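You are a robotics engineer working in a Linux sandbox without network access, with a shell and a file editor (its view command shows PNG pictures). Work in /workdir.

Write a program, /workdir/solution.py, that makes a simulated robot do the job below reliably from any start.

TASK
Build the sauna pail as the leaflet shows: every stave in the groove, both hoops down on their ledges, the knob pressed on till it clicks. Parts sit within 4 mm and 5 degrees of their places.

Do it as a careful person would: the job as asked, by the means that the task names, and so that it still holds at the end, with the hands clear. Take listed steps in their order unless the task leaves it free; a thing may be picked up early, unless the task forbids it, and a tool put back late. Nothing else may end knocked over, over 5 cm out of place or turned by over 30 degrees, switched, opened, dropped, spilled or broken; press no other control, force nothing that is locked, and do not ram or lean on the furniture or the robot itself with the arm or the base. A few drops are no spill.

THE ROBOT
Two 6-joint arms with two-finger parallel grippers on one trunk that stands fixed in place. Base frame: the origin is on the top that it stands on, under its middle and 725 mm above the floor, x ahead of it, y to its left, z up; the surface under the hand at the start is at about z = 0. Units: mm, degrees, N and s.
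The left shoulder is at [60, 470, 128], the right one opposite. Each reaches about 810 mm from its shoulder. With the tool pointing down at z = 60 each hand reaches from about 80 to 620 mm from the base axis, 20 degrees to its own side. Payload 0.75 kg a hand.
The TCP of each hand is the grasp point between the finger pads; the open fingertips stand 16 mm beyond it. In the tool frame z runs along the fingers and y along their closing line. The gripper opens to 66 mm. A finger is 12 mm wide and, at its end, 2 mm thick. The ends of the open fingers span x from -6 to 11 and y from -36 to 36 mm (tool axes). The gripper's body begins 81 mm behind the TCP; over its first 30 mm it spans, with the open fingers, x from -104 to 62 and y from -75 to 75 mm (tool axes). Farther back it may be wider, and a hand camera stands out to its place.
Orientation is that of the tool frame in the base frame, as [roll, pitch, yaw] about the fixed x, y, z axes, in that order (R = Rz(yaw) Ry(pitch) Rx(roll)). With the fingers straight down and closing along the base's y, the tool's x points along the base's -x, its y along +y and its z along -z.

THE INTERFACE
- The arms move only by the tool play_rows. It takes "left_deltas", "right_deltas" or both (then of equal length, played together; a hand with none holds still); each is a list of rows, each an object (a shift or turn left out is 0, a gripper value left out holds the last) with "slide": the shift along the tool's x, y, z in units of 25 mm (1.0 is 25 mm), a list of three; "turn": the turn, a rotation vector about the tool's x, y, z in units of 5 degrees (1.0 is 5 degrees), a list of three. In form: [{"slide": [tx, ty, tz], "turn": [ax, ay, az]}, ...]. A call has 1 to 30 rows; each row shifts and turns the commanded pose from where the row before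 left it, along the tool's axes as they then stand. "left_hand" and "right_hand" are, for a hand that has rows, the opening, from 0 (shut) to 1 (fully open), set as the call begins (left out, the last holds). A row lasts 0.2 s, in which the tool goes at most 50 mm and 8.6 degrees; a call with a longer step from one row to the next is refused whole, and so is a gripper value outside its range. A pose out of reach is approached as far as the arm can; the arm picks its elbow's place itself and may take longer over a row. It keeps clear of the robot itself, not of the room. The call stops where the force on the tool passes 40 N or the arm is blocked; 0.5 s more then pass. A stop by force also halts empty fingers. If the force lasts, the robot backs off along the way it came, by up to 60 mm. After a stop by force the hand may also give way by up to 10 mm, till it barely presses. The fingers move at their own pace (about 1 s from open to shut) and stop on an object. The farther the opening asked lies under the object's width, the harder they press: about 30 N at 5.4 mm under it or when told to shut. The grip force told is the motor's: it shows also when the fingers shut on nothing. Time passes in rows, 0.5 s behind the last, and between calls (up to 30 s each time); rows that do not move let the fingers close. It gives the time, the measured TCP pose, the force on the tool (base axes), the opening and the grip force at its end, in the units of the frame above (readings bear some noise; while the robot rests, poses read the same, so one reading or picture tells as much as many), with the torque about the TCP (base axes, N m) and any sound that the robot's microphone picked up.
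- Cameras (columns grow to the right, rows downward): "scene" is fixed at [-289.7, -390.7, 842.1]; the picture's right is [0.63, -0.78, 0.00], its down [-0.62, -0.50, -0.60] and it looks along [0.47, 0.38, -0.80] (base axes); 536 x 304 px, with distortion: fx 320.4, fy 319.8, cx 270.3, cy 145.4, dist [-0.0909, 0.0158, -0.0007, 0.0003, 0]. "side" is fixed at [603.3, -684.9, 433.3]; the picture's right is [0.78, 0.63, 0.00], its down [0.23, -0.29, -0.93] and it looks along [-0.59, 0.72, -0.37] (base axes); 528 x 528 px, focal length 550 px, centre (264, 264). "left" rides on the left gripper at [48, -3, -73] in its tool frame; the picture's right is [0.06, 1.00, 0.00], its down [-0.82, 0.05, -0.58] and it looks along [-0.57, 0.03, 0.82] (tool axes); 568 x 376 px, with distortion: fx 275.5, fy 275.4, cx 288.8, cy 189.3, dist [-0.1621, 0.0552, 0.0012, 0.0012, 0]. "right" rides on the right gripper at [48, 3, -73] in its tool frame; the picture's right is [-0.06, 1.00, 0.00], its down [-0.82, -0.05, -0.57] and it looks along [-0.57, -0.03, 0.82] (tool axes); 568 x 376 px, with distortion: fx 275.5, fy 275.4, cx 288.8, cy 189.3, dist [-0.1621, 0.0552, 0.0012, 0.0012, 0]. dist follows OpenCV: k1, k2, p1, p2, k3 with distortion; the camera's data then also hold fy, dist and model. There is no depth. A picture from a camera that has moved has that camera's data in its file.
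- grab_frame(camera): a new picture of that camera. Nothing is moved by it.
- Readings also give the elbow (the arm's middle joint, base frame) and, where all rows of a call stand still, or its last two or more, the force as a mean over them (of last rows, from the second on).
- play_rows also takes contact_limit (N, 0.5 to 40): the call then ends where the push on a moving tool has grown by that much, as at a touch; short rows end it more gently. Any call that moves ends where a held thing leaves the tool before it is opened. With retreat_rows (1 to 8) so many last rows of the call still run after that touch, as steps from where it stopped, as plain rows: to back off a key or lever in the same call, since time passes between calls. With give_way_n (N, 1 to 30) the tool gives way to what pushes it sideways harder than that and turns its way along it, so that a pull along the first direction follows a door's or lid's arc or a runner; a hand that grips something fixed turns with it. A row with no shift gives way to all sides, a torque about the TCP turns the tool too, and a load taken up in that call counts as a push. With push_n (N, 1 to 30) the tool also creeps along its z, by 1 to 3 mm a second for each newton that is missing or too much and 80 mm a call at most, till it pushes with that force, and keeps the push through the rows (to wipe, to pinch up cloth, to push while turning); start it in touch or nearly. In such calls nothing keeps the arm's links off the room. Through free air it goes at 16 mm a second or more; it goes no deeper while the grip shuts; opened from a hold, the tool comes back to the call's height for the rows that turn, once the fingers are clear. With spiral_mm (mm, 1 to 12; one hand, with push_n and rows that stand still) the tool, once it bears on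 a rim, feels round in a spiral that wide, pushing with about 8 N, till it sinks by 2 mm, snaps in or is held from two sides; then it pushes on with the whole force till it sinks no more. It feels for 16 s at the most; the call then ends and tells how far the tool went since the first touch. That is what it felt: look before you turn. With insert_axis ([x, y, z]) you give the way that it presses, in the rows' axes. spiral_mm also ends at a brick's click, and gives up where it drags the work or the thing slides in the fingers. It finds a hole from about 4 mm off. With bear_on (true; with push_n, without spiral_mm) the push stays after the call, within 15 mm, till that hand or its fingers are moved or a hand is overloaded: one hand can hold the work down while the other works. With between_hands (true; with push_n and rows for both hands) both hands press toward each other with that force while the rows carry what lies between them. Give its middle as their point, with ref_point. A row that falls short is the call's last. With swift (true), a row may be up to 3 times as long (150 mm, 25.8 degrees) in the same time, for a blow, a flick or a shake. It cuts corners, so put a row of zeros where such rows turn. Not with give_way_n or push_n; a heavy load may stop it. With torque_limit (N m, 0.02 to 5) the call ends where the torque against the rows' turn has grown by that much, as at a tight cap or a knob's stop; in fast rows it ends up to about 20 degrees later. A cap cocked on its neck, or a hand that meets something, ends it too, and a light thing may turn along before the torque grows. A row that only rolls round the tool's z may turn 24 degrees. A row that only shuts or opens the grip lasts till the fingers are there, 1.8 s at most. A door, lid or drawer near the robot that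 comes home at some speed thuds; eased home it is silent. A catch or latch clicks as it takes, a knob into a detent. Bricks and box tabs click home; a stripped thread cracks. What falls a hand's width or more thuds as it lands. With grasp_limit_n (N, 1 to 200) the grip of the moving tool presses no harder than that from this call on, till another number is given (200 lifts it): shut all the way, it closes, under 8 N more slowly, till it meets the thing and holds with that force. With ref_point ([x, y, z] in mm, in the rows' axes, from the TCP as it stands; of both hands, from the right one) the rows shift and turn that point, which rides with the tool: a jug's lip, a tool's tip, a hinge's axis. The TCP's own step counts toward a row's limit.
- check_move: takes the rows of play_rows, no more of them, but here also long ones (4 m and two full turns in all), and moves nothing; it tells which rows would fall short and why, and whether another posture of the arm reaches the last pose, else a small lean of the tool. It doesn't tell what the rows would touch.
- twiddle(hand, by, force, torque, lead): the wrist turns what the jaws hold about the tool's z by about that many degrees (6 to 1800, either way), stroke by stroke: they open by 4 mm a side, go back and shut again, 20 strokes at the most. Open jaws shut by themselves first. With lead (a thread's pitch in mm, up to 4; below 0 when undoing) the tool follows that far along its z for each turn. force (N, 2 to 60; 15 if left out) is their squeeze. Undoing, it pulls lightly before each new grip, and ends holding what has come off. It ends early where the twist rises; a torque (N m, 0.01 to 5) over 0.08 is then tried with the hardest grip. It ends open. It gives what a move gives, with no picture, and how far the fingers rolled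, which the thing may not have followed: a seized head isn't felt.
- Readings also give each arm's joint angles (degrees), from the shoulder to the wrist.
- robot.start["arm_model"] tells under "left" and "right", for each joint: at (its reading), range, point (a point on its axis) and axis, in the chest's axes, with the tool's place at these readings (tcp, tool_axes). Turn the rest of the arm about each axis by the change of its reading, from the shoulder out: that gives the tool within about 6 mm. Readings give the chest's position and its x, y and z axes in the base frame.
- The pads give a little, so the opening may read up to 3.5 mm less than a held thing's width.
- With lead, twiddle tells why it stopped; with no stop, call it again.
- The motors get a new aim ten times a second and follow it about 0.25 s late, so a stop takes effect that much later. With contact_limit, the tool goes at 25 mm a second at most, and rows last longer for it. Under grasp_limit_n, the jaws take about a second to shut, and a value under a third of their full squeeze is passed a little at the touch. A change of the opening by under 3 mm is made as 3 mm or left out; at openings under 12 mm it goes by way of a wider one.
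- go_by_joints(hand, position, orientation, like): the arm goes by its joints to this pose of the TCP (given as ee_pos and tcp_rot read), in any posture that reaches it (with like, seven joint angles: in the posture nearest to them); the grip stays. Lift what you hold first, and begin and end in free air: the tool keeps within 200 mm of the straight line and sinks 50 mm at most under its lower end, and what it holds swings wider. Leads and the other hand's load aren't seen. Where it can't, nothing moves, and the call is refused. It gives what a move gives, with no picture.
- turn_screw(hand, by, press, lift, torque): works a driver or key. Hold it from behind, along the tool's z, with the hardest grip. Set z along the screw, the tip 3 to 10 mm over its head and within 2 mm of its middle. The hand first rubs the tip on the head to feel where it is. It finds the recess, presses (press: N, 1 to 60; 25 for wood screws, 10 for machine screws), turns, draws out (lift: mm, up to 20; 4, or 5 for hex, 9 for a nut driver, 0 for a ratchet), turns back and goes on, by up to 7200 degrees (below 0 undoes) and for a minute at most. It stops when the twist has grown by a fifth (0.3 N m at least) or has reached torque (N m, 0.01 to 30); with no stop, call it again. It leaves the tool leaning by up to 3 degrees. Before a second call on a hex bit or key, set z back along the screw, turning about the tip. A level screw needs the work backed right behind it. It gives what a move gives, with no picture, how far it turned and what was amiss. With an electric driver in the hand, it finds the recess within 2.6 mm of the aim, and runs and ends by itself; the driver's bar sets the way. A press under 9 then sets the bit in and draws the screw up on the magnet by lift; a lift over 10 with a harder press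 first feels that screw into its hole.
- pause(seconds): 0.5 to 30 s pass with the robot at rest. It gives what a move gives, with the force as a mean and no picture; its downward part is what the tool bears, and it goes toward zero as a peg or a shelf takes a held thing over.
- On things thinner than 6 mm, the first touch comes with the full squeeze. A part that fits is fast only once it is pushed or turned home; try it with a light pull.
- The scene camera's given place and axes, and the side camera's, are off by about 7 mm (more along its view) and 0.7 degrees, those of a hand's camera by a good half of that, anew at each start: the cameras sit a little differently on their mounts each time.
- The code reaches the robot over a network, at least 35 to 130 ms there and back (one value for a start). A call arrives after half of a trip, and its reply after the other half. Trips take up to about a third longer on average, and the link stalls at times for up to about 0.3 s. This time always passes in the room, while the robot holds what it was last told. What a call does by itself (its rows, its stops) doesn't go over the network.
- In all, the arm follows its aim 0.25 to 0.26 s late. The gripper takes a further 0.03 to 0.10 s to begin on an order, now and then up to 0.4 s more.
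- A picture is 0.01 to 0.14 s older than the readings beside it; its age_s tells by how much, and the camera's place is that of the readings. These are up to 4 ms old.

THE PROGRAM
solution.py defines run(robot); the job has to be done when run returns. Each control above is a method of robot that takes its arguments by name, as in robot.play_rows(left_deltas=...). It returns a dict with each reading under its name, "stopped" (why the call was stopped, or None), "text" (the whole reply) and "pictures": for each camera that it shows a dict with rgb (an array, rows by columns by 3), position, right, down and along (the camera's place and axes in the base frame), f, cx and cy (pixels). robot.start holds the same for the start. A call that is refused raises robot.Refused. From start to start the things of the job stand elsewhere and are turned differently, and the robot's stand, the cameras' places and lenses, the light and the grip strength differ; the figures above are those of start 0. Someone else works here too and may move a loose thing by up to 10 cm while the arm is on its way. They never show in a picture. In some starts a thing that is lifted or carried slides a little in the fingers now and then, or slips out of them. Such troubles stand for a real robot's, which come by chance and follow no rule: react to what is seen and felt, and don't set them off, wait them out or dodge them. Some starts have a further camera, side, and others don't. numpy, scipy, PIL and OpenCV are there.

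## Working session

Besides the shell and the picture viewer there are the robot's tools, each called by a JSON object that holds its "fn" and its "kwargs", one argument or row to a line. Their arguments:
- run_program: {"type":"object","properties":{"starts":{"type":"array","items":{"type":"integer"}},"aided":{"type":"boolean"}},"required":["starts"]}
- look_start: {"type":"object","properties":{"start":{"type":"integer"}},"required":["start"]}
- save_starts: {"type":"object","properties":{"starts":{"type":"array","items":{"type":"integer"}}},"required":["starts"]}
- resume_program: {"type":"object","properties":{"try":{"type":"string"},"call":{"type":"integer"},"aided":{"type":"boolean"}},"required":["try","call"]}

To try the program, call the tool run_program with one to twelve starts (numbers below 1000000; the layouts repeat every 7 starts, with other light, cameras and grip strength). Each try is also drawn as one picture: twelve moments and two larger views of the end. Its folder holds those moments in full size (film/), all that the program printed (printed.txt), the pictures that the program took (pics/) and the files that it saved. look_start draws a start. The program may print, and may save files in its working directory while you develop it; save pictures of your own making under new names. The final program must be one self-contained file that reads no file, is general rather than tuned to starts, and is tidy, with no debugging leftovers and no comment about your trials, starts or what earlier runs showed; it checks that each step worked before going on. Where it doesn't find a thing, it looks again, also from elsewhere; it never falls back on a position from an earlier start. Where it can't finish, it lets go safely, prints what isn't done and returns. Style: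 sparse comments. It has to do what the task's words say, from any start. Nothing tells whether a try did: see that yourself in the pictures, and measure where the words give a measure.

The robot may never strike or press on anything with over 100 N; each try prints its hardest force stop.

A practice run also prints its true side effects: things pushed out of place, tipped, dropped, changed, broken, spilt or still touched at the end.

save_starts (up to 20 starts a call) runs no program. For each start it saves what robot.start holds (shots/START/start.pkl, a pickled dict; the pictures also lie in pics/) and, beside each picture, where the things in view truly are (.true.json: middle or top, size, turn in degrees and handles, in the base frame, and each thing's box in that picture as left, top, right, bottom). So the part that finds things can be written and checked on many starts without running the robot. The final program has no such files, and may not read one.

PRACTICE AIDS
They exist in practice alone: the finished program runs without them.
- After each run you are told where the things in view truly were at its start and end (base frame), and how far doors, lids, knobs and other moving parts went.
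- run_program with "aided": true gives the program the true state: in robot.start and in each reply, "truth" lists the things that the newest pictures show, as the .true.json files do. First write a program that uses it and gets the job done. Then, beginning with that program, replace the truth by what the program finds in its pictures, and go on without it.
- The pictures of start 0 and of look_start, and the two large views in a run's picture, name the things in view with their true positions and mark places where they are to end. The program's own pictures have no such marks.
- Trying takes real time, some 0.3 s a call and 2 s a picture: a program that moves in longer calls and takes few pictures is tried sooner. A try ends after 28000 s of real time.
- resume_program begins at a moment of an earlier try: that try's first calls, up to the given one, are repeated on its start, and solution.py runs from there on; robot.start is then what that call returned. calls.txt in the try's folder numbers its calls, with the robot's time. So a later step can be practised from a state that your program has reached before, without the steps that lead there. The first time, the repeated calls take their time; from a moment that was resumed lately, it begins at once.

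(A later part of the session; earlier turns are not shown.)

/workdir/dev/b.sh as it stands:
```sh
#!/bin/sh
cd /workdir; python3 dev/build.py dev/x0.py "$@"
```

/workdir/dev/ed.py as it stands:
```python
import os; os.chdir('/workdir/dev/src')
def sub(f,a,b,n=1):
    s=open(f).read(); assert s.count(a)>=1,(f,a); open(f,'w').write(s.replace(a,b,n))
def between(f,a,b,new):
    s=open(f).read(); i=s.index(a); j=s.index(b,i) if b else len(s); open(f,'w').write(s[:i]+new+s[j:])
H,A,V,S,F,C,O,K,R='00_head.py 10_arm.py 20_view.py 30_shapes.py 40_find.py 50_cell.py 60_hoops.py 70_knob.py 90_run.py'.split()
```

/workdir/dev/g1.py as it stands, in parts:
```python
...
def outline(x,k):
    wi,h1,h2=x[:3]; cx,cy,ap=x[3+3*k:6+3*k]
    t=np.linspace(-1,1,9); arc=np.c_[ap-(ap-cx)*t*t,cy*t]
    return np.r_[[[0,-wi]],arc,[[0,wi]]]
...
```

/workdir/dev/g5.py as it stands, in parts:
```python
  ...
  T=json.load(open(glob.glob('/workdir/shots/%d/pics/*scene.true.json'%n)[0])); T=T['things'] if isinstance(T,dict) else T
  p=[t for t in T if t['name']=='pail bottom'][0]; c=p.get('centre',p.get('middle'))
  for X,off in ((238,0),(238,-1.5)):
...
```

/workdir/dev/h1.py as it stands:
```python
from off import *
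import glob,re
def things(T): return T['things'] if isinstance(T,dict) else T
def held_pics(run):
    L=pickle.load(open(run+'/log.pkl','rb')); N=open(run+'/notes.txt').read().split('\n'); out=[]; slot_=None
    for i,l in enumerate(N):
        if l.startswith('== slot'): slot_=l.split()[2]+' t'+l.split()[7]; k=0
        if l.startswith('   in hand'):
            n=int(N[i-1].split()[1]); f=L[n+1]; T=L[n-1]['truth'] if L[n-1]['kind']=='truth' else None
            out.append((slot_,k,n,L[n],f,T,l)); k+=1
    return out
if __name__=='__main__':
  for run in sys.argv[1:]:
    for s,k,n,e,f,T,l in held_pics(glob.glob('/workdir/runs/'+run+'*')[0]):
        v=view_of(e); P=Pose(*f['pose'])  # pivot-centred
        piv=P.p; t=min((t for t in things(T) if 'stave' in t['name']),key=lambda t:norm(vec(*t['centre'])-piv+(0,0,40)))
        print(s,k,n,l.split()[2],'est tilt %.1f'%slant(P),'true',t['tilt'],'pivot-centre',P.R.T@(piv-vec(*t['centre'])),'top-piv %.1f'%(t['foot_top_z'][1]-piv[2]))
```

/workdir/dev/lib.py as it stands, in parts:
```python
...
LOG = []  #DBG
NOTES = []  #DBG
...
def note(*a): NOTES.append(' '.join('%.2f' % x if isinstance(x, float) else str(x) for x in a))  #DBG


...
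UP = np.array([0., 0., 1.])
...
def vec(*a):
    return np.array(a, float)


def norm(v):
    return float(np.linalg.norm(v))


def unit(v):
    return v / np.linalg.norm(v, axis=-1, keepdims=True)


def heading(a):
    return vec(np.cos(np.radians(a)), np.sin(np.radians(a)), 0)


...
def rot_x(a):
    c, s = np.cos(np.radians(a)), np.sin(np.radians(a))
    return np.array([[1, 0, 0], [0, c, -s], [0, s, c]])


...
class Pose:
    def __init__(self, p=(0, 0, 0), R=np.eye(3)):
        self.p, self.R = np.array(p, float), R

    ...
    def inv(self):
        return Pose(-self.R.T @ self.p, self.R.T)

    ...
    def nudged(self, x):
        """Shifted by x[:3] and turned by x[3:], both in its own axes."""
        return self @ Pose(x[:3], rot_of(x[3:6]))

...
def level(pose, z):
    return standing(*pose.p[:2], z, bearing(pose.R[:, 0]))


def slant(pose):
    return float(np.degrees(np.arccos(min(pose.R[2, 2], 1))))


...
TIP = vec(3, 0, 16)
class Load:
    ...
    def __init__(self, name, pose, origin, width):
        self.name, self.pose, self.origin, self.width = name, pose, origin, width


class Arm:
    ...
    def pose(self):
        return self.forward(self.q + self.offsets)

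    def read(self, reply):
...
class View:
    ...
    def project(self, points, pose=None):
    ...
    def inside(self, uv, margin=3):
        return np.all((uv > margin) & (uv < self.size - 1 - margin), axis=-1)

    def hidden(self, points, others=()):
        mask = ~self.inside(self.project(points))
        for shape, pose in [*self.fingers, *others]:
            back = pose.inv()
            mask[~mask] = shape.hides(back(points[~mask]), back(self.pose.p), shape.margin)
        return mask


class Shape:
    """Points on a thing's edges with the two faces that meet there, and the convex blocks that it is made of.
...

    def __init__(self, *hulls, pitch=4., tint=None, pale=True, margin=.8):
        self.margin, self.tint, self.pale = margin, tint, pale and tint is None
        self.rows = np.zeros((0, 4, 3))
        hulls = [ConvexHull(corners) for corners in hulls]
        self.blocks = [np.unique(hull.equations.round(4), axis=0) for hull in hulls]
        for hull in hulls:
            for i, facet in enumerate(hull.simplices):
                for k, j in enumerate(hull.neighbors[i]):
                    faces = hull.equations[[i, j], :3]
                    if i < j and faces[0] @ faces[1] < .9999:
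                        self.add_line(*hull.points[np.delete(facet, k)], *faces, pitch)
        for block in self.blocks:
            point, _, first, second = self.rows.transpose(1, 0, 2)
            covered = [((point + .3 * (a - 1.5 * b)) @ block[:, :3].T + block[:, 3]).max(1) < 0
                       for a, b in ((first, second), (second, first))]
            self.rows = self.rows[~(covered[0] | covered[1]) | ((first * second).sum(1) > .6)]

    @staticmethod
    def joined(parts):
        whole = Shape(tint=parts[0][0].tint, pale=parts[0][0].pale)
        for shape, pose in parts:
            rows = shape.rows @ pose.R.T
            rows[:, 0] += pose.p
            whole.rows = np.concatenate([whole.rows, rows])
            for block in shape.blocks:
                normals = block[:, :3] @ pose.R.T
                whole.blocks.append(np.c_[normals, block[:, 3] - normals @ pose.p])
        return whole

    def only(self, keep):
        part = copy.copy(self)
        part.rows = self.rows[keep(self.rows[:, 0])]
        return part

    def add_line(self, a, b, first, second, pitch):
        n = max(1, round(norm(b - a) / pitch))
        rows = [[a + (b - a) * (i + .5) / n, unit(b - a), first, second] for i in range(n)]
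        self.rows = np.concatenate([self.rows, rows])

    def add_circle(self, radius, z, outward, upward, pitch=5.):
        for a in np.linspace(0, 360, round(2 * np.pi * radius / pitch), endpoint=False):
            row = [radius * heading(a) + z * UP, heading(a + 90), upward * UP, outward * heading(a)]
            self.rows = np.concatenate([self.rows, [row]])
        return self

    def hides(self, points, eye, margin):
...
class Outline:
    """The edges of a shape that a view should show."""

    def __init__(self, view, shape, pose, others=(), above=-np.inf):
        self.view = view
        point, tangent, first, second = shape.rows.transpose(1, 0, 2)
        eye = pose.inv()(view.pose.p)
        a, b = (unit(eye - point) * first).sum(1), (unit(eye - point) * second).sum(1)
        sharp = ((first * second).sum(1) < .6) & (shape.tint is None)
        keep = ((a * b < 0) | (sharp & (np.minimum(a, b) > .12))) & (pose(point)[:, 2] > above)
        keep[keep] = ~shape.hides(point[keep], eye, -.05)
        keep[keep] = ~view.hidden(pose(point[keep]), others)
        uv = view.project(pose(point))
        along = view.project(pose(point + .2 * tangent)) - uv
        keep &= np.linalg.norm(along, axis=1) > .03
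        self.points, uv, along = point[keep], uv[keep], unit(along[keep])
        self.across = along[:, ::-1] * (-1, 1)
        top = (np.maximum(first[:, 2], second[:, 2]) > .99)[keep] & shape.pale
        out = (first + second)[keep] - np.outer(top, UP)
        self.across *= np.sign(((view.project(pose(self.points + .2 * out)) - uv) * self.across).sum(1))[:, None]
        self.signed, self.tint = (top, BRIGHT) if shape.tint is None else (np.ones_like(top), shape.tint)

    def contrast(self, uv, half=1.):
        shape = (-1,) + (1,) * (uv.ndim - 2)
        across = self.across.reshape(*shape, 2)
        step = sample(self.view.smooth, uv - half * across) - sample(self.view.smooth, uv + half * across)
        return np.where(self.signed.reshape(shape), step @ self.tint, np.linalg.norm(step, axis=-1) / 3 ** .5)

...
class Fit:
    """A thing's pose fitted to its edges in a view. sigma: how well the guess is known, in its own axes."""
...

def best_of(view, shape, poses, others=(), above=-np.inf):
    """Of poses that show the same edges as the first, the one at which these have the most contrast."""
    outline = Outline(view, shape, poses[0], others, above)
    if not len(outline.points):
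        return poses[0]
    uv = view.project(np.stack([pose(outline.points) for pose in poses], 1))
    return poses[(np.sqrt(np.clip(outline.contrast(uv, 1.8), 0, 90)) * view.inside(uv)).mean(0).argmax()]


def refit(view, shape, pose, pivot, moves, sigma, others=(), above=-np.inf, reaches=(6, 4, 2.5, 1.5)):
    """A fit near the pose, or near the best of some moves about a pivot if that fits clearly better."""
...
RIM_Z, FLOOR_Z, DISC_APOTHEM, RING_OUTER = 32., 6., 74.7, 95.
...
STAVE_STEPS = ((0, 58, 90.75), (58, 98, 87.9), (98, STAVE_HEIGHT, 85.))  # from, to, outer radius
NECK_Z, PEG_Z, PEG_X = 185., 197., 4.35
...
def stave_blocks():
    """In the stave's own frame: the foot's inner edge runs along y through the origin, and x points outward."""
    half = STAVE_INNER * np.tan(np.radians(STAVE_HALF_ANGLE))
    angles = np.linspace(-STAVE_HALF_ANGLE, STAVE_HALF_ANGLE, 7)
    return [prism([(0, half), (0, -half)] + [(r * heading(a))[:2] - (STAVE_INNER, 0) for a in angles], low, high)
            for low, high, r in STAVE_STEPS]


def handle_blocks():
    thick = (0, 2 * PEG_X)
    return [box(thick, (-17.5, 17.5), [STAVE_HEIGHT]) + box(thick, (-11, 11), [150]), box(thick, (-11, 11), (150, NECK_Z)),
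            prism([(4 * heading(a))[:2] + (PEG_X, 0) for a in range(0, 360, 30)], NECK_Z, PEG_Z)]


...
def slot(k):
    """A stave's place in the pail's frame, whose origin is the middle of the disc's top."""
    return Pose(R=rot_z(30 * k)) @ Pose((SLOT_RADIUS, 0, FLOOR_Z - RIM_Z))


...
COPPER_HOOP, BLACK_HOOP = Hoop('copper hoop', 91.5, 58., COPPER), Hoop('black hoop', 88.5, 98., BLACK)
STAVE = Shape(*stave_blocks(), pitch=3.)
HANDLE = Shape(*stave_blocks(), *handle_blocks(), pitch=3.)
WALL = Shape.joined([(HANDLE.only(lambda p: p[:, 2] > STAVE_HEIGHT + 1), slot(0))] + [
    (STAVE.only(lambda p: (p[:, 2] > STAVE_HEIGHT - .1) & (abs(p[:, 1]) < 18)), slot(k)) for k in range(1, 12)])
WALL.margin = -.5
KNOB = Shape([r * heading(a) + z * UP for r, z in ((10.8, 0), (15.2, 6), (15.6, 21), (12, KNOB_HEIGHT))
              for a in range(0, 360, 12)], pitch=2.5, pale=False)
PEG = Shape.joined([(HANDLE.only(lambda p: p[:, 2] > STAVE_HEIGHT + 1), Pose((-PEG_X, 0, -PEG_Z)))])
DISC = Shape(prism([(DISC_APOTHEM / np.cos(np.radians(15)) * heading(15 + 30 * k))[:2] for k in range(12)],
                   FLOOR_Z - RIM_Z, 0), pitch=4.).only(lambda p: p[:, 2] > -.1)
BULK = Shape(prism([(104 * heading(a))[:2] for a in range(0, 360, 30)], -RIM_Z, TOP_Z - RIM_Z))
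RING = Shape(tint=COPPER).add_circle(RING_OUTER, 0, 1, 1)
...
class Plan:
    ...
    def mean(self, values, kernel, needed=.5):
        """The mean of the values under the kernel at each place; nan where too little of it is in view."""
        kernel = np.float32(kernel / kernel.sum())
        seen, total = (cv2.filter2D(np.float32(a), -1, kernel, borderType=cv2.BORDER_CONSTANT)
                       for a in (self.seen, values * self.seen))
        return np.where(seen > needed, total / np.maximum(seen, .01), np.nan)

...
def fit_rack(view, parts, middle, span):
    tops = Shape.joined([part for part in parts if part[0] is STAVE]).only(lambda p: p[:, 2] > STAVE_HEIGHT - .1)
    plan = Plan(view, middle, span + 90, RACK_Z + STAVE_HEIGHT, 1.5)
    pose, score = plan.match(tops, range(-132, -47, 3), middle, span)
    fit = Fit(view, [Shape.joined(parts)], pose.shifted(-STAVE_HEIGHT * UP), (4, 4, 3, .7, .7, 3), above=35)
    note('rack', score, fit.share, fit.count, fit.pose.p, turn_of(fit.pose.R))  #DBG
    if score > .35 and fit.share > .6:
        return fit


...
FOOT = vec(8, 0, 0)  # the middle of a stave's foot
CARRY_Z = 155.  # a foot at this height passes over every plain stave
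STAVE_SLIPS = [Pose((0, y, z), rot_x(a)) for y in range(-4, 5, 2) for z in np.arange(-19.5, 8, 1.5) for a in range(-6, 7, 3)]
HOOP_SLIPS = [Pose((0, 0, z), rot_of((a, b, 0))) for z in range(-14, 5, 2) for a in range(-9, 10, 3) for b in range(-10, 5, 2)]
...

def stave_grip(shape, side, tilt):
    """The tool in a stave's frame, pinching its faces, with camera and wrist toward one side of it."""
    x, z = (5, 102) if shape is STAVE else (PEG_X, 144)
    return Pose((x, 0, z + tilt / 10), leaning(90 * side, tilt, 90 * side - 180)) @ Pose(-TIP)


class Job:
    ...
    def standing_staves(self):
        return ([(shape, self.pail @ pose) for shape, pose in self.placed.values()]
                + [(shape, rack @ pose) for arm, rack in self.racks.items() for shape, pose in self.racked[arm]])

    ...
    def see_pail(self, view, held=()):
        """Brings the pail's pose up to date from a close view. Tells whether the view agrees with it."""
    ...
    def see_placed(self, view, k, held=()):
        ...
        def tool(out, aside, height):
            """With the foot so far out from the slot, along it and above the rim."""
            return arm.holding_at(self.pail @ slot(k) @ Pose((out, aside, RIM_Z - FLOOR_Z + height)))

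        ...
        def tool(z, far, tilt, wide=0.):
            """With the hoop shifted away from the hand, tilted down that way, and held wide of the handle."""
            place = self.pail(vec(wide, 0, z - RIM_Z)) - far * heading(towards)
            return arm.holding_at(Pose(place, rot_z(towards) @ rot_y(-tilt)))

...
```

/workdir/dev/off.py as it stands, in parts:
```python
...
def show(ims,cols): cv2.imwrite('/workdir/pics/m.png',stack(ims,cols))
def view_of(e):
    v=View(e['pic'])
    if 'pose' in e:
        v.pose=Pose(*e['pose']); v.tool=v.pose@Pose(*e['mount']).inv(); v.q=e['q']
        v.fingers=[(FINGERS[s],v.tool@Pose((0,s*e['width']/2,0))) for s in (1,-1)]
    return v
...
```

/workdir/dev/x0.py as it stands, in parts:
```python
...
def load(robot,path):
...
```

```bash
cd /workdir/dev; python3 - <<'E'
from ed import *
sub(V,"rows = [[a + (b - a) * (i + .5) / n, unit(b - a), first, second] for i in range(n)]","rows = [[a + (b - a) * (i + .5) / n, (b - a) / n, first, second] for i in range(n)]")
sub(V,"row = [radius * heading(a) + z * UP, heading(a + 90), upward * UP","row = [radius * heading(a) + z * UP, pitch * heading(a + 90), upward * UP")
sub(V,'''    """The edges of a shape that a view should show."""''','''    """The edges of a shape that a view should show, as points some 3 pixels apart."""''')
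between(V,"""        keep[keep] = ~shape.hides(point[keep], eye, -.05)""","""        self.across = along[:, ::-1]""","""        uv = view.project(pose(point))
        along = 10 * (view.project(pose(point + .1 * tangent)) - uv)
        keep &= np.diff(np.cumsum(np.linalg.norm(along, axis=1) * keep) // 3, prepend=0) > 0
        keep[keep] = ~shape.hides(point[keep], eye, -.05)
        keep[keep] = ~view.hidden(pose(point[keep]), others)
        self.points, uv, along = point[keep], uv[keep], unit(along[keep])
""")
sub(V,"""    def __init__(self, *hulls, pitch=4., tint=None, pale=True, margin=.8):
        self.margin, self.tint, self.pale = margin, tint, pale and tint is None
""","""    def __init__(self, *hulls, pitch=4., tint=None, pale=False, margin=.8):
        self.margin, self.tint, self.pale = margin, tint, pale
""")
sub(V,"""    def joined(parts):
        whole = Shape(tint=parts[0][0].tint, pale=parts[0][0].pale)""","""    def joined(parts, pale=False):
        whole = Shape(tint=parts[0][0].tint, pale=pale)""")
sub(S,"STAVE = Shape(*stave_blocks(), pitch=3.)","STAVE = Shape(*stave_blocks(), pitch=.8)")
sub(S,"HANDLE = Shape(*stave_blocks(), *handle_blocks(), pitch=3.)","HANDLE = Shape(*stave_blocks(), *handle_blocks(), pitch=.8)")
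sub(S,"slot(k)) for k in range(1, 12)])","slot(k)) for k in range(1, 12)], pale=True)")
sub(S,"pitch=2.5, pale=False)","pitch=2.5)")
sub(S,"Pose((-PEG_X, 0, -PEG_Z)))])","Pose((-PEG_X, 0, -PEG_Z)))], pale=True)")
sub(S,"FLOOR_Z - RIM_Z, 0), pitch=4.)","FLOOR_Z - RIM_Z, 0), pale=True)")
sub(F,"[Shape.joined(parts)]","[Shape.joined(parts, pale=True)]")
E
./b.sh; cat > h4.py <<'E'
from h1 import *
import time
rng=np.random.default_rng(0)
def cases():
    for run in ('031_start6','031_start0'):
        for s,k,n,e,f,T,l in held_pics('/workdir/runs/'+run):
            shape=HANDLE if s.startswith('0') else STAVE; v=view_of(e)
            P=Pose(*f['pose']); t=min((t for t in things(T) if 'stave' in t['name']),key=lambda t:norm(vec(*t['centre'])-P.p+(0,0,40)))
            tilt=int(s.split('t')[1]); side=1 if (P.R.T@v.tool.R[:,0])[1]>0 else -1
            nominal=v.tool@stave_grip(shape,side,tilt).inv()
            yield run[-1]+' '+s+' %d'%k,v,shape,nominal,t
def go(v,shape,pose):
    return refit(v,shape,pose,(v.tool.inv()@pose).inv()(TIP),STAVE_SLIPS,(1,1.5,2,1,.7,1))
if __name__=='__main__':
  ims=[]
  for name,v,shape,nom,t in cases():
    t0=time.time(); f=go(v,shape,nom); dt=time.time()-t0; d=nom.inv()@f.pose; piv=nom.inv()(v.tool(TIP)); feet=[]
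    for i in range(4):
        g=go(v,shape,nom@Pose(piv)@Pose(vec(0,rng.uniform(-3,3),rng.uniform(-3,12)),rot_x(rng.uniform(-4,4)))@Pose(-piv)); feet.append(norm(g.pose(FOOT)-f.pose(FOOT)))
    print(name,'%.2f'%f.share,f.total,'piv',(d(piv)-piv).round(1),'foot',(d(FOOT)-FOOT).round(1),'tilt %.1f/%d'%(slant(f.pose),t['tilt']),np.round(feet,1),'%.2fs'%dt)
E
python3 h4.py
```

```text
6 0 t10 0 0.73 279 piv [0.2 0.2 1. ] foot [0.6 1.3 1. ] tilt 0.5/0 [0.3 5.1 6.8 5.1] 0.10s
6 0 t10 1 0.69 284 piv [0.1 0.6 1.3] foot [0.1 3.1 1.3] tilt 0.7/0 [0.7 0.6 0.4 0.6] 0.11s
6 0 t10 2 0.69 279 piv [0.2 0.5 1.1] foot [0.6 2.5 1.1] tilt 0.6/1 [0.5 0.6 1.1 0.7] 0.12s
6 1 t12 0 0.78 209 piv [ 0.2 -0.7  1.3] foot [1.  0.1 1.3] tilt 0.5/0 [0.  0.8 0.  0.9] 0.10s
6 1 t12 1 0.79 211 piv [ 0.2 -0.   1.3] foot [0.4 0.1 1.3] tilt 0.1/0 [1.6 0.  0.  0.3] 0.10s
6 1 t12 2 0.74 212 piv [ 0.3 -0.2  1.4] foot [1.1 1.6 1.4] tilt 1.2/1 [7.5 0.5 1.6 1.5] 0.09s
6 2 t10 0 0.80 213 piv [ 0.2 -0.4  0.5] foot [0.5 0.  0.5] tilt 0.2/0 [0.  0.  0.1 0.2] 0.10s
6 2 t10 1 0.85 211 piv [ 0.2 -0.5  0.3] foot [0.4 0.3 0.3] tilt 0.4/0 [0.1 0.2 0.  0. ] 0.10s
6 2 t10 2 0.76 214 piv [ 0.3 -0.7 -0.2] foot [ 0.7  0.  -0.2] tilt 0.8/1 [0.  0.1 0.5 0. ] 0.10s
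6 3 t2 0 0.50 190 piv [ 0.1 -0.1 -0.3] foot [-1.6 -2.6 -0.3] tilt 2.4/3 [ 7.2  3.8 14.9  3.7] 0.09s
6 3 t2 1 0.82 210 piv [ 0.1 -7.5  2.3] foot [ 0.3 -1.4  2.5] tilt 5.3/5 [ 0.   0.1 13.6  0.1] 0.08s
6 3 t2 2 0.35 198 piv [-1.   2.   4.5] foot [-2.4  2.5  4.4] tilt 3.6/5 [4.2 8.4 4.7 9.8] 0.08s
6 3 t2 3 0.83 205 piv [ 0.1 -7.6  2.5] foot [ 1.1 -4.1  2.6] tilt 4.4/5 [0.2 8.1 0.2 6.2] 0.09s
6 3 t2 4 0.62 210 piv [ 0.3 -6.3  1. ] foot [0.5 3.2 1.5] tilt 9.2/6 [11.1  7.9  6.4  1. ] 0.08s
6 4 t12 0 0.80 197 piv [0.1 0.2 2.5] foot [0.9 0.3 2.6] tilt 0.9/1 [0.7 0.7 0.7 0.7] 0.09s
6 4 t12 1 0.88 200 piv [0.  0.8 2.4] foot [0.7 0.5 2.4] tilt 0.4/1 [0.1 0.  0.1 0. ] 0.09s
6 4 t12 2 0.64 201 piv [0.  0.5 2.4] foot [0.7 3.9 2.5] tilt 1.9/0 [2.2 0.5 3.5 7.3] 0.09s
0 0 t10 0 0.80 241 piv [ 0.2 -0.3  0.7] foot [-0.4  2.2  0.7] tilt 1.0/0 [0.1 0.1 0.  0. ] 0.08s
0 0 t10 1 0.74 249 piv [0.2 0.7 1.2] foot [-0.2  2.6  1.2] tilt 0.2/1 [5.5 0.  1.  0.4] 0.10s
0 0 t10 2 0.67 248 piv [0.2 0.5 0.7] foot [-0.5  4.3  0.7] tilt 0.3/1 [4.9 5.6 0.3 9.2] 0.10s
0 1 t12 0 0.87 173 piv [ 0.3 -0.5  2.3] foot [0.1 0.3 2.3] tilt 0.7/1 [0.  0.  0.1 0. ] 0.09s
0 1 t12 1 0.83 172 piv [ 0.3 -0.3  2.5] foot [0.1 0.5 2.5] tilt 0.7/0 [4.5 0.1 4.3 0. ] 0.08s
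0 1 t12 2 0.82 174 piv [ 0.4 -0.5  2.2] foot [0.5 0.4 2.2] tilt 1.3/1 [0.  0.1 0.  0. ] 0.08s
0 2 t10 0 0.87 175 piv [0.3 1.2 1.1] foot [-0.8  2.1  1.1] tilt 1.0/1 [1.  2.  2.7 0.1] 0.07s
0 2 t10 1 0.82 177 piv [0.3 1.5 1.1] foot [-0.3  2.1  1. ] tilt 0.8/0 [0.  0.9 0.1 0.3] 0.07s
0 2 t10 2 0.81 177 piv [0.4 1.  0.8] foot [0.2 1.9 0.8] tilt 0.8/0 [6.2 0.4 0.2 5.5] 0.07s
0 3 t10 0 0.91 172 piv [ 0.3 -0.1  1.3] foot [-0.1  0.1  1.3] tilt 0.5/0 [0.  5.2 0.1 0. ] 0.05s
0 3 t10 1 0.89 176 piv [ 0.3 -0.1  1.2] foot [0.1 0.1 1.2] tilt 0.9/1 [0.1 0.1 0.7 1.2] 0.07s
0 3 t10 2 0.88 167 piv [ 0.4 -0.5  0.8] foot [ 0.9 -0.5  0.8] tilt 0.6/0 [1.6 0.1 1.5 1.5] 0.07s
0 4 t10 0 0.82 196 piv [-0.1  1.3  1.5] foot [0.4 1.3 1.5] tilt 0.5/0 [0.1 0.3 0.2 0. ] 0.05s
0 4 t10 1 0.88 197 piv [-0.2  1.5  1.5] foot [0.3 1.4 1.5] tilt 0.6/0 [0.1 0.1 0.1 0.1] 0.05s
0 4 t10 2 0.51 209 piv [0.3 0.3 2.6] foot [ 1.9 -4.1  2.7] tilt 2.9/0 [5.9 5.2 0.3 6.1] 0.04s
0 5 t24 0 0.87 219 piv [0.  0.7 0.1] foot [0.5 0.4 0.1] tilt 0.5/0 [1.1 1.1 0.2 0.7] 0.05s
0 5 t24 1 0.86 222 piv [-0.1  0.4  0.3] foot [0.5 0.1 0.3] tilt 0.4/0 [0.1 0.1 0.2 0.1] 0.05s
0 5 t24 2 0.50 220 piv [-0.1  0.4 -0. ] foot [1.1 1.6 0. ] tilt 0.9/1 [1.9 1.7 1.8 1.5] 0.05s
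0 6 t24 0 0.90 202 piv [-1.  1.  1.] foot [-1.1  1.   1. ] tilt 0.6/0 [0.1 0.3 0.1 0.1] 0.05s
0 6 t24 1 0.93 206 piv [-1.   1.1  1. ] foot [-0.8  1.7  1. ] tilt 0.4/1 [1.6 0.1 0.5 0.2] 0.04s
0 6 t24 2 0.89 204 piv [-0.9  1.   0.9] foot [-0.5  1.9  0.9] tilt 0.9/1 [0.1 0.2 0.1 1.7] 0.04s
0 7 t10 0 0.82 188 piv [-0.9  0.5  0.1] foot [-1.5  0.9  0.1] tilt 0.6/0 [2.6 2.8 2.7 0. ] 0.05s
0 7 t10 1 0.83 187 piv [-1.   0.5 -0.1] foot [-1.5  0.8 -0.1] tilt 0.6/1 [0.1 0.1 0.  0. ] 0.05s
0 7 t10 2 0.73 187 piv [-1.   0.5 -0.2] foot [-1.8  1.3 -0.2] tilt 1.1/2 [7.2 8.2 0.6 0.5] 0.05s
0 11 t12 0 0.83 188 piv [ 1.1 -1.1  0.2] foot [-0.2 -1.2  0.2] tilt 0.8/1 [ 2.4  3.7  1.9 12.5] 0.05s
0 11 t12 1 0.91 179 piv [ 1.2 -1.1 -0.2] foot [ 0.4 -1.4 -0.2] tilt 0.2/0 [ 0.2 18.4  4.3  3.3] 0.05s
0 11 t12 2 0.85 181 piv [ 1.3 -0.9 -0.2] foot [ 0.6 -1.4 -0.2] tilt 0.7/1 [7.  0.  0.  5.3] 0.05s
0 11 t12 3 0.91 180 piv [ 1.1 -1.1 -0.1] foot [ 0.5 -1.5 -0.1] tilt 0.2/1 [0.9 0.7 0.  0. ] 0.05s
0 11 t12 4 0.80 195 piv [ 0.8 -2.1  1.9] foot [ 0.8 -1.6  1.9] tilt 1.0/1 [0.3 2.2 2.9 6.6] 0.05s
0 10 t10 0 0.77 181 piv [1.  0.1 1.2] foot [0.  0.4 1.2] tilt 0.3/0 [ 0.6 11.3  2.5  0.4] 0.05s
0 10 t10 1 0.86 183 piv [ 1.1 -0.4  1.4] foot [0.5 0.2 1.4] tilt 0.5/1 [0.3 3.2 0.3 0.6] 0.05s
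0 10 t10 2 0.88 198 piv [ 1.2 -0.3  1.3] foot [ 1.2 -2.   1.4] tilt 0.2/1 [3.5 8.3 2.3 3.4] 0.05s
```

```bash
cd /workdir/dev; cat > h5.py <<'E'
from h4 import *
import lib
def seams(shape):
    s=Shape.joined([(shape,Pose())])
    for side in (1,-1):
        n=vec(-np.sin(np.radians(14.8)),side*np.cos(np.radians(14.8)),0)
        for (lo,hi,r) in STAVE_STEPS[1:]:
            a=vec(0,side*75*np.tan(np.radians(14.8)),lo); b=r*heading(side*14.8)-(75,0,-lo)
            s.add_line(a,b,n,unit(n+.001*UP)*1.0,.8)
    return s
def grid(ys,zs,As): return np.array([(0,y,z,a,0,0) for y in ys for z in zs for a in As],float)
G=grid(np.arange(-8,8.1,1),np.arange(-16,7,1),np.arange(-7,7.1,1))
def moved(points,moves):
    R=Rotation.from_rotvec(np.radians(moves[:,3:])).as_matrix()
    return np.einsum('mij,nj->nmi',R,points)+moves[:,:3]
def search(view,shape,pose,moves,sigma,half=1.8):
    o=Outline(view,shape,pose); uv=view.project(pose(moved(o.points,moves)))
    sc=(np.sqrt(np.clip(o.contrast(uv,half),0,40))*view.inside(uv)).mean(0)
    return sc/sc.max()-PEN*np.abs(moves/sigma).sum(1)
PEN=.005
def go2(v,shape,pose,K=4,half=2.2,cross=True,margin=.01):
    pivot=(v.tool.inv()@pose).inv()(TIP); sigma=vec(1,1.5,2,1,.7,1)
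    c=Shape.joined([(shape,Pose(-pivot))]); guess=pose@Pose(pivot)
    near=Fit(v,[c],guess,sigma,reaches=(6,4,2.5,1.5))
    cr=copy.copy(c)
    if cross: cr.rows=c.rows[abs(unit(c.rows[:,1])[:,0])>.5]
    sc=search(v,cr,guess,G,sigma,half); fits=[(near.share+.0,near)]
    for i in range(K):
        m=G[sc.argmax()]; sc=np.where((abs(G-m)<2.5).all(1),-9,sc)
        f=Fit(v,[c],guess.nudged(m),sigma,reaches=(4,2.5,1.5)); fits.append((f.share-margin-.003*np.abs(m/sigma).sum(),f))
    f=max(fits,key=lambda f:f[0])[1]; f.pose=f.pose@Pose(-pivot); return f
def evaluate(fn,verbose=False):
    rng=np.random.default_rng(0); E=[]; ref={}; t0=time.time(); n=0
    for name,v,shape,nom,t in CASES:
        piv=nom.inv()(v.tool(TIP)); f=fn(v,shape,nom); d=nom.inv()@f.pose; feet=[]
        for i in range(3):
            g=fn(v,shape,nom@Pose(piv)@Pose(vec(0,rng.uniform(-3,3),rng.uniform(-3,12)),rot_x(rng.uniform(-4,4)))@Pose(-piv)); feet.append(norm(((nom.inv()@g.pose)(FOOT)-d(FOOT))*(1,1,.5))); n+=1
        if name[-1] in '01': E+=feet
        if verbose: print(name,'%.2f'%f.share,f.total,'piv',(d(piv)-piv).round(1),'foot',(d(FOOT)-FOOT).round(1),'tilt %.1f/%d'%(slant(f.pose),t['tilt']),np.round(feet,1))
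    E=np.array(E); print('>1.5: %.2f  >3: %.2f  median %.2f  time %.2f'%((E>1.5).mean(),(E>3).mean(),np.median(E),(time.time()-t0)/n*.75))
CASES=list(cases())
if __name__=='__main__':
    evaluate(go); evaluate(go2); evaluate(lambda *a:go2(*a,K=1))
E
python3 h5.py
```

```text
>1.5: 0.19  >3: 0.10  median 0.15  time 0.05
>1.5: 0.08  >3: 0.02  median 0.08  time 0.09
>1.5: 0.19  >3: 0.13  median 0.07  time 0.06
```

```bash
cd /workdir/dev; cat > h6.py <<'E'
from h5 import *
import h5
def seams(shape):
    s=Shape.joined([(shape,Pose())])
    for side in (1,-1):
        for (lo,hi,r) in STAVE_STEPS[1:]:
            a,b=(q*heading(side*14.8)-(75,0,-lo) for q in (75/np.cos(np.radians(14.8)),r))
            s.add_line(a,b,UP,heading(side*104.8),.8)
    return s
SE={STAVE:seams(STAVE),HANDLE:seams(HANDLE)}
evaluate(lambda v,s,p:go2(v,SE[s],p))
evaluate(lambda v,s,p:go2(v,SE[s],p,K=8))
evaluate(lambda v,s,p:go2(v,SE[s],p,K=8,cross=False))
evaluate(lambda v,s,p:go2(v,s,p,K=8))
evaluate(lambda v,s,p:go2(v,SE[s],p,K=8,half=1.5))
E
python3 h6.py
```

```text
>1.5: 0.06  >3: 0.02  median 0.08  time 0.13
>1.5: 0.04  >3: 0.01  median 0.09  time 0.17
>1.5: 0.09  >3: 0.01  median 0.09  time 0.45
>1.5: 0.04  >3: 0.01  median 0.09  time 0.16
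>1.5: 0.04  >3: 0.01  median 0.08  time 0.19
```

```bash
cd /workdir/dev; python3 - <<'E'
from h5 import *
evaluate(lambda v,s,p:go2(v,s,p,K=8),True)
E
```

```text
6 0 t10 0 0.73 279 piv [0.2 0.2 1. ] foot [0.6 1.3 1. ] tilt 0.5/0 [1.3 2.6 2.8]
6 0 t10 1 0.75 285 piv [0.1 0.6 1.7] foot [0.  3.4 1.7] tilt 0.8/0 [0.5 0.3 0. ]
6 0 t10 2 0.69 279 piv [0.2 0.5 1.1] foot [0.6 2.5 1.1] tilt 0.6/1 [4.4 0.3 0.3]
6 1 t12 0 0.78 209 piv [ 0.2 -0.7  1.3] foot [1.  0.1 1.3] tilt 0.5/0 [0.3 0.1 0.1]
6 1 t12 1 0.79 211 piv [ 0.2 -0.   1.3] foot [0.4 0.1 1.3] tilt 0.1/0 [1.  1.3 1.1]
6 1 t12 2 0.74 212 piv [ 0.3 -0.2  1.4] foot [1.1 1.6 1.4] tilt 1.2/1 [1.7 0.7 6.9]
6 2 t10 0 0.83 214 piv [ 0.2 -0.5  0.4] foot [ 0.5 -0.   0.4] tilt 0.2/0 [0.  0.1 0.1]
6 2 t10 1 0.85 211 piv [ 0.2 -0.5  0.3] foot [0.4 0.3 0.3] tilt 0.4/0 [0.1 0.  0.1]
6 2 t10 2 0.76 214 piv [ 0.3 -0.7 -0.2] foot [ 0.7  0.  -0.2] tilt 0.8/1 [0.8 0.1 0.1]
6 3 t2 0 0.71 205 piv [ 0.2 -7.8  2.1] foot [ 0.5 -1.4  2.4] tilt 3.0/3 [0.  0.2 8.7]
6 3 t2 1 0.85 208 piv [ 0.1 -7.5  2.3] foot [ 0.2 -1.4  2.5] tilt 5.3/5 [0.  0.1 0.2]
6 3 t2 2 0.52 197 piv [-0.8 -8.4  3. ] foot [-0.1 -5.3  3.1] tilt 4.5/5 [0.9 8.  0.6]
6 3 t2 3 0.87 206 piv [ 0.1 -7.6  2.6] foot [ 1.1 -4.3  2.7] tilt 4.3/5 [0.  0.  0.1]
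6 3 t2 4 0.75 204 piv [ 0.2 -7.9  2.2] foot [ 0.5 -4.5  2.2] tilt 5.8/6 [0.4 1.8 0. ]
6 4 t12 0 0.82 197 piv [0.1 0.2 2.6] foot [0.9 0.3 2.6] tilt 0.9/1 [0.8 0.  0.7]
6 4 t12 1 0.88 200 piv [0.  0.8 2.4] foot [0.7 0.5 2.4] tilt 0.4/1 [0.3 0.1 0.2]
6 4 t12 2 0.64 201 piv [0.  0.5 2.4] foot [0.7 3.9 2.5] tilt 1.9/0 [0.3 2.6 2.9]
0 0 t10 0 0.80 241 piv [ 0.2 -0.3  0.7] foot [-0.4  2.2  0.7] tilt 1.0/0 [0.1 0.1 0.1]
0 0 t10 1 0.74 249 piv [0.2 0.7 1.2] foot [-0.2  2.6  1.2] tilt 0.2/1 [0.1 0.  0. ]
0 0 t10 2 0.74 234 piv [ 0.3 -0.1 -0.2] foot [-1.2 11.   0.2] tilt 3.3/1 [ 0.7  0.9 14.8]
0 1 t12 0 0.87 173 piv [ 0.3 -0.5  2.3] foot [0.1 0.3 2.3] tilt 0.7/1 [0. 0. 0.]
0 1 t12 1 0.83 172 piv [ 0.3 -0.3  2.5] foot [0.1 0.5 2.5] tilt 0.7/0 [0.  0.1 0.1]
0 1 t12 2 0.82 174 piv [ 0.4 -0.5  2.2] foot [0.5 0.4 2.2] tilt 1.3/1 [0.1 0.  0. ]
0 2 t10 0 0.87 175 piv [0.3 1.2 1.1] foot [-0.8  2.1  1.1] tilt 1.0/1 [0.  0.1 0. ]
0 2 t10 1 0.82 177 piv [0.3 1.5 1.1] foot [-0.3  2.1  1. ] tilt 0.8/0 [0.1 0.  0. ]
0 2 t10 2 0.81 177 piv [0.4 1.  0.8] foot [0.2 1.9 0.8] tilt 0.8/0 [5.5 0.2 0.3]
0 3 t10 0 0.91 172 piv [ 0.3 -0.1  1.3] foot [-0.1  0.1  1.3] tilt 0.5/0 [0.  0.  0.1]
0 3 t10 1 0.89 176 piv [ 0.3 -0.1  1.2] foot [0.1 0.1 1.2] tilt 0.9/1 [0.1 0.1 0. ]
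0 3 t10 2 0.88 167 piv [ 0.4 -0.5  0.8] foot [ 0.9 -0.5  0.8] tilt 0.6/0 [0.  0.1 0.1]
0 4 t10 0 0.82 196 piv [-0.1  1.3  1.5] foot [0.4 1.3 1.5] tilt 0.5/0 [0.1 0.1 0.2]
0 4 t10 1 0.88 197 piv [-0.2  1.5  1.5] foot [0.3 1.4 1.5] tilt 0.6/0 [0.  0.1 0.1]
0 4 t10 2 0.57 196 piv [-0.1  1.2  1.7] foot [0.6 1.8 1.7] tilt 0.4/0 [0.5 0.1 0.4]
0 5 t24 0 0.87 219 piv [0.  0.7 0.1] foot [0.5 0.4 0.1] tilt 0.5/0 [0.9 1.2 1.2]
0 5 t24 1 0.86 222 piv [-0.1  0.4  0.3] foot [0.5 0.1 0.3] tilt 0.4/0 [0.  0.  0.1]
0 5 t24 2 0.56 221 piv [-0.1  0.5  0.1] foot [ 1.1 -0.2  0.2] tilt 0.9/1 [0.1 0.  0.1]
0 6 t24 0 0.91 203 piv [-1.  1.  1.] foot [-1.1  1.   1. ] tilt 0.6/0 [0.1 0.  0.1]
0 6 t24 1 0.93 206 piv [-1.   1.1  1. ] foot [-0.8  1.7  1. ] tilt 0.4/1 [0.1 0.1 0.1]
0 6 t24 2 0.89 204 piv [-0.9  1.   0.9] foot [-0.5  1.9  0.9] tilt 0.9/1 [0.1 0.1 0. ]
0 7 t10 0 0.82 188 piv [-0.9  0.5  0.1] foot [-1.5  0.9  0.1] tilt 0.6/0 [0. 0. 0.]
0 7 t10 1 0.83 187 piv [-1.   0.5 -0.1] foot [-1.5  0.8 -0.1] tilt 0.6/1 [0. 0. 0.]
0 7 t10 2 0.73 187 piv [-1.   0.5 -0.2] foot [-1.8  1.3 -0.2] tilt 1.1/2 [0.2 4.6 0.1]
0 11 t12 0 0.83 188 piv [ 1.1 -1.1  0.2] foot [-0.2 -1.2  0.2] tilt 0.8/1 [0.5 0.1 0.1]
0 11 t12 1 0.91 179 piv [ 1.2 -1.1 -0.2] foot [ 0.4 -1.4 -0.2] tilt 0.2/0 [0.3 1.6 0.9]
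0 11 t12 2 0.85 181 piv [ 1.3 -0.9 -0.2] foot [ 0.6 -1.4 -0.2] tilt 0.7/1 [0.8 0.7 1.1]
0 11 t12 3 0.91 180 piv [ 1.1 -1.1 -0.1] foot [ 0.5 -1.5 -0.1] tilt 0.2/1 [0.1 0.1 0.1]
0 11 t12 4 0.80 195 piv [ 0.8 -2.1  1.9] foot [ 0.8 -1.6  1.9] tilt 1.0/1 [4.  4.1 1.3]
0 10 t10 0 0.77 181 piv [1.  0.1 1.2] foot [0.  0.4 1.2] tilt 0.3/0 [0.7 1.3 0.3]
0 10 t10 1 0.86 183 piv [ 1.1 -0.4  1.4] foot [0.5 0.2 1.4] tilt 0.5/1 [1.4 0.5 0.2]
0 10 t10 2 0.88 198 piv [ 1.2 -0.3  1.3] foot [ 1.2 -2.   1.4] tilt 0.2/1 [4.4 2.5 3.3]
>1.5: 0.04  >3: 0.01  median 0.09  time 0.20
```

```bash
cd /workdir/dev; python3 - <<'E'
from ed import *
between(V,"def best_of(",None,'''def combined(x=(0,), y=(0,), z=(0,), roll=(0,), pitch=(0,)):
    return np.array(list(itertools.product(x, y, z, roll, pitch, [0])), float)


def likeliest(outline, pose, moves, cost, count):
    """Moves, each unlike the others, after which the edges that they shift have the most contrast."""
    if not len(outline.points):
        return
    turns = Rotation.from_rotvec(moves[:, 3:], degrees=True).as_matrix()
    uv = outline.view.project(pose((turns @ outline.points.T).transpose(2, 0, 1) + moves[:, :3]))
    weight = np.clip((uv * outline.across[:, None]).sum(-1).std(1), .01, 10) ** 2
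    score = weight @ (np.sqrt(np.clip(outline.contrast(uv, 2.), 0, 40)) * outline.view.inside(uv))
    score = score / (score.max() + 1e-9) - cost
    for _ in range(count):
        if score.max() > 0:
            best = score.argmax()
            score[(abs(moves - moves[best]) < 2.5).all(1)] = 0
            yield best


def refit(view, shape, pose, pivot, moves, sigma, others=(), above=-np.inf):
    """The best fit near the pose or near the likeliest of some moves about a pivot; far moves have to fit better."""
    centred, guess = Shape.joined([(shape, Pose(-pivot))]), pose @ Pose(pivot)
    cost = .003 * abs(moves / sigma).sum(1)
    fits = [(0, Fit(view, [centred], guess, sigma, others, above, (6, 4, 2.5, 1.5)))]
    for i in likeliest(Outline(view, centred, guess, others, above), guess, moves, cost, 8):
        fits.append((.01 + cost[i], Fit(view, [centred], guess.nudged(moves[i]), sigma, others, above, (4, 2.5, 1.5))))
    fit = max(fits, key=lambda f: f[1].count / (f[1].total + 5) - f[0])[1]
    if hasattr(view, 'n'): LOG[-len(fits):] = [LOG[-len(fits):][[f for _, f in fits].index(fit)]]  #DBG
    fit.pose = fit.pose @ Pose(-pivot)
    return fit
''')
between(C,"STAVE_SLIPS =","\n\ndef stave_grip",'''STAVE_SLIPS = combined(y=range(-7, 8), z=range(-18, 7), roll=range(-7, 8))
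HOOP_SLIPS = combined(z=range(-14, 5, 2), roll=range(-9, 10, 2), pitch=range(-10, 5, 2))
KNOB_SLIPS = combined(range(-6, 7, 2), range(-6, 7, 2), range(-12, 5, 2))
''')
E
./b.sh; python3 - <<'E'
from h5 import *
evaluate(go)
E
```

```text
>1.5: 0.06  >3: 0.01  median 0.06  time 0.43
```

```bash
cd /workdir/dev; python3 - <<'E'
from ed import *
between(C,"        disc = DISC.only(lambda p: ~np.isin(","        note('   pail'","""        others = [(shape, pose @ Pose((1, 0, 0))) for shape, pose in self.standing_staves()] + list(held)
        fit = Fit(view, [DISC, RING], level(self.pail, RIM_Z), (2, 2, 1, .3, .3, 1), others, reaches=(6, 4, 2.5, 1.5))
""")
E
./b.sh; cat > h7.py <<'E'
from h1 import *
def walk(run,order):
    L=pickle.load(open(run+'/log.pkl','rb')); N=open(run+'/notes.txt').read().split('\n'); J=None; k=None; held=None
    for i,l in enumerate(N):
        if l.startswith('== slot'):
            k=int(l.split()[2]); prev={0:'step1',1:'step2'}.get(k) or order[order.index(k)-1]; J=load(None,run+'/state_%s.pkl'%prev)
            J.racks={}
        if l.startswith('   pic'): n=int(l.split()[1]); held=None; fi=n+1
        if J and l.startswith('   in hand'): held=Pose(*L[fi]['pose'])@Pose((-5,0,-103 if k else -145)); fi+=1
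        if J and l.startswith('   pail'):
            f=L[fi]; fi+=1; J.pail=Pose(*f['guess'])
            if held is None: J.placed[k]=(STAVE if k else HANDLE,slot(k))
            t=[t for t in things(L[n-1]['truth']) if t['name']=='pail bottom']
            yield J,k,n,view_of(L[n]),held,f,l,t[0] if t else None
if __name__=='__main__':
  for run in sys.argv[1:]:
    for J,k,n,v,held,f,l,t in walk('/workdir/runs/'+run,[0,1,2,3,4,5,6,7,11,10,8,9]):
        NOTES.clear(); J.see_pail(v,[(STAVE if k else HANDLE,held)] if held else []); new=NOTES[-1]
        s=''
        if not held: J.see_placed(v,k); s=NOTES[-1]
        print(k,n,'H' if held else ' ',' '.join(l.split()[1:3]),f['pose'][0].round(1),'->',re.sub(r'\s+',' ',new[8:]),re.sub(r'\s+',' ',s))
E
python3 - <<'E'
from ed import *
between(C,"        raised = [Pose((0, 0, z))","        now = slot","""        moves = combined(range(-2, 3, 2), range(-4, 5, 2), [0] if held else range(0, 28, 2))
        fit = refit(view, shape, self.pail @ pose, FOOT, moves, (.7, 1, 1, .3, .5, .5), others, RIM_Z + 3)
""")
E
./b.sh; python3 h7.py 031_start0
```

```text
0 194 H 0.69 82 [222.   12.6  30.9] -> 0.72 84 [221.95 12.53 30.87] [ 0.36 -0.11 16.53] +- [0.34 0.53 0.67] 
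0 223   0.74 84 [222.1  13.1  30.9] -> 0.79 94 [221.76 12.32 30.09] [ 0.44 -0.23 17.03] +- [0.19 0.42 0.6 ]  placed 0 0.72 99 [ 1.06 -0.02 0.02] [ 0.1 0.1 -0.59]
1 253 H 0.84 80 [222.2  11.9  31.4] -> 0.86 91 [222.12 11.46 31.04] [ 0.41 -0. 17.71] +- [0.18 0.5 0.49] 
1 281   0.78 79 [222.   12.1  31.4] -> 0.84 100 [222.14 11.07 30.41] [ 0.56 0.01 17.65] +- [0.19 0.41 0.44]  placed 1 0.82 99 [1.27 0.96 0.71] [-0.21 -0.15 0.66]
2 311 H 0.90 71 [221.7  12.   31.4] -> 0.87 86 [221.79 11.37 30.76] [ 0.43 0.06 18.07] +- [0.29 0.44 0.5 ] 
2 341   0.80 69 [221.9  12.4  31.9] -> 0.84 93 [222.5 11.04 30.45] [ 0.51 0.13 17.88] +- [0.3 0.26 0.4 ]  placed 2 0.80 90 [1.38 0.83 0.3 ] [-0.27 0.05 0.79]
3 375 H 0.71 45 [221.7  11.8  31.8] -> 0.76 70 [222.13 10.79 30.64] [ 0.29 -0.06 18.06] +- [0.42 0.34 0.51] 
3 403   0.72 49 [222.1  12.2  32. ] -> 0.74 66 [222.91 11.06 30.47] [ 0.31 -0.02 18.01] +- [0.36 0.24 0.4 ]  placed 3 0.82 98 [1.51 0.45 0.53] [-0.1 0.07 0.58]
4 433 H 0.84 104 [222.8  11.4  31.9] -> 0.84 103 [222.78 11.44 31.87] [ 0.38 -0.29 17.94] +- [0.24 0.4 0.37] 
4 461   0.80 89 [223.2  10.3  31.6] -> 0.79 88 [223.16 10.68 31.87] [ 0.48 -0.04 17.8 ] +- [0.26 0.46 0.39]  placed 4 0.85 80 [0.34 0.42 0.12] [ 0.02 0.22 -0.03]
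5 491 H 0.89 86 [224.   11.3  31.2] -> 0.89 87 [223.84 11.39 31.32] [ 0.53 -0.15 17.81] +- [0.29 0.73 0.58] 
5 521   0.88 89 [224.1  11.2  31.6] -> 0.89 91 [224.04 11.26 31.68] [ 0.49 -0.12 17.69] +- [0.28 0.66 0.53]  placed 5 0.88 100 [1. 1.11 0.31] [-0.07 0.16 0.41]
6 557 H 0.00 0 [224.1  11.2  32. ] -> 0.71 22 [222.91 12.39 31.96] [ 0.03 0.02 17.92] +- [0.6 0.76 0.72] 
6 585   0.67 4 [222.1  11.   32.1] -> 0.67 29 [223.39 12.18 31.73] [ 0.04 0.01 17.98] +- [0.71 0.71 0.78]  placed 6 0.92 133 [ 1.05 -0.34 -0.24] [ 0. 0.07 -0.12]
7 615 H 1.00 7 [222.8  11.7  32. ] -> 0.62 32 [222.19 12.15 32.21] [ 0.06 -0.06 18.08] +- [0.27 0.37 0.52] 
7 643   1.00 6 [225.5  11.6  31.9] -> 0.48 14 [223.81 12.81 30.01] [-0.03 0.14 18.24] +- [0.32 0.62 0.54]  placed 7 0.82 111 [ 0.68 -1.22 -0.46] [ 0.16 -0.04 0.28]
11 673 H 0.00 0 [224.1  11.2  32. ] -> 0.81 38 [221.57 10.62 31.55] [-0.02 -0.08 18.18] +- [0.23 0.7 0.8 ] 
11 699 H 0.00 0 [224.1  11.2  32. ] -> 0.81 39 [221.77 10.59 31.54] [-0.01 -0.06 18.01] +- [0.24 0.71 0.78] 
11 729   1.00 3 [223.   11.5  32. ] -> 0.81 39 [221.74 10.61 31.34] [-0.02 -0.09 18.11] +- [0.24 0.68 0.81]  placed 11 0.88 121 [0.49 0.49 0.92] [ 0. -0.13 -0.61]
11 735   1.00 3 [223.3  11.5  32. ] -> 0.65 36 [222.03 10.44 31.4 ] [-0.02 -0.07 18.14] +- [0.25 0.66 0.82]  placed 11 0.89 109 [0.46 0.47 0.16] [-0.1 -0.18 -0.7 ]
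11 741   0.75 3 [223.2  11.5  32. ] -> 0.77 36 [221.64 10.37 31.65] [-0.02 -0.03 17.98] +- [0.28 0.66 0.91]  placed 11 0.87 97 [0.48 0.56 0.44] [-0.17 -0.15 -0.31]
10 771 H 1.00 1 [223.8  12.   32. ] -> 0.91 40 [221.68 11.17 31.82] [-0.02 -0.03 18.17] +- [0.34 0.43 0.7 ] 
10 799   0.83 5 [223.4  11.5  32. ] -> 0.79 42 [222.18 11.06 31.83] [ 0. -0.04 17.95] +- [0.4 0.55 0.74]  placed 10 0.90 123 [ 0.71 -0.4 0.8 ] [-0.01 -0.42 -0.55]
10 805   0.80 4 [223.3  11.9  32. ] -> 0.83 43 [221.72 11. 31.6 ] [-0.02 -0.03 17.87] +- [0.39 0.54 0.76]  placed 10 0.93 117 [ 0.87 -0.31 0.77] [-0.06 -0.41 -0.39]
10 811   0.67 4 [223.3  11.9  32. ] -> 0.80 43 [221.76 10.94 31.61] [-0.04 -0.01 18.12] +- [0.38 0.48 0.75]  placed 10 0.87 102 [ 0.8 -0.52 0.86] [-0.02 -0.39 -0.69]
```

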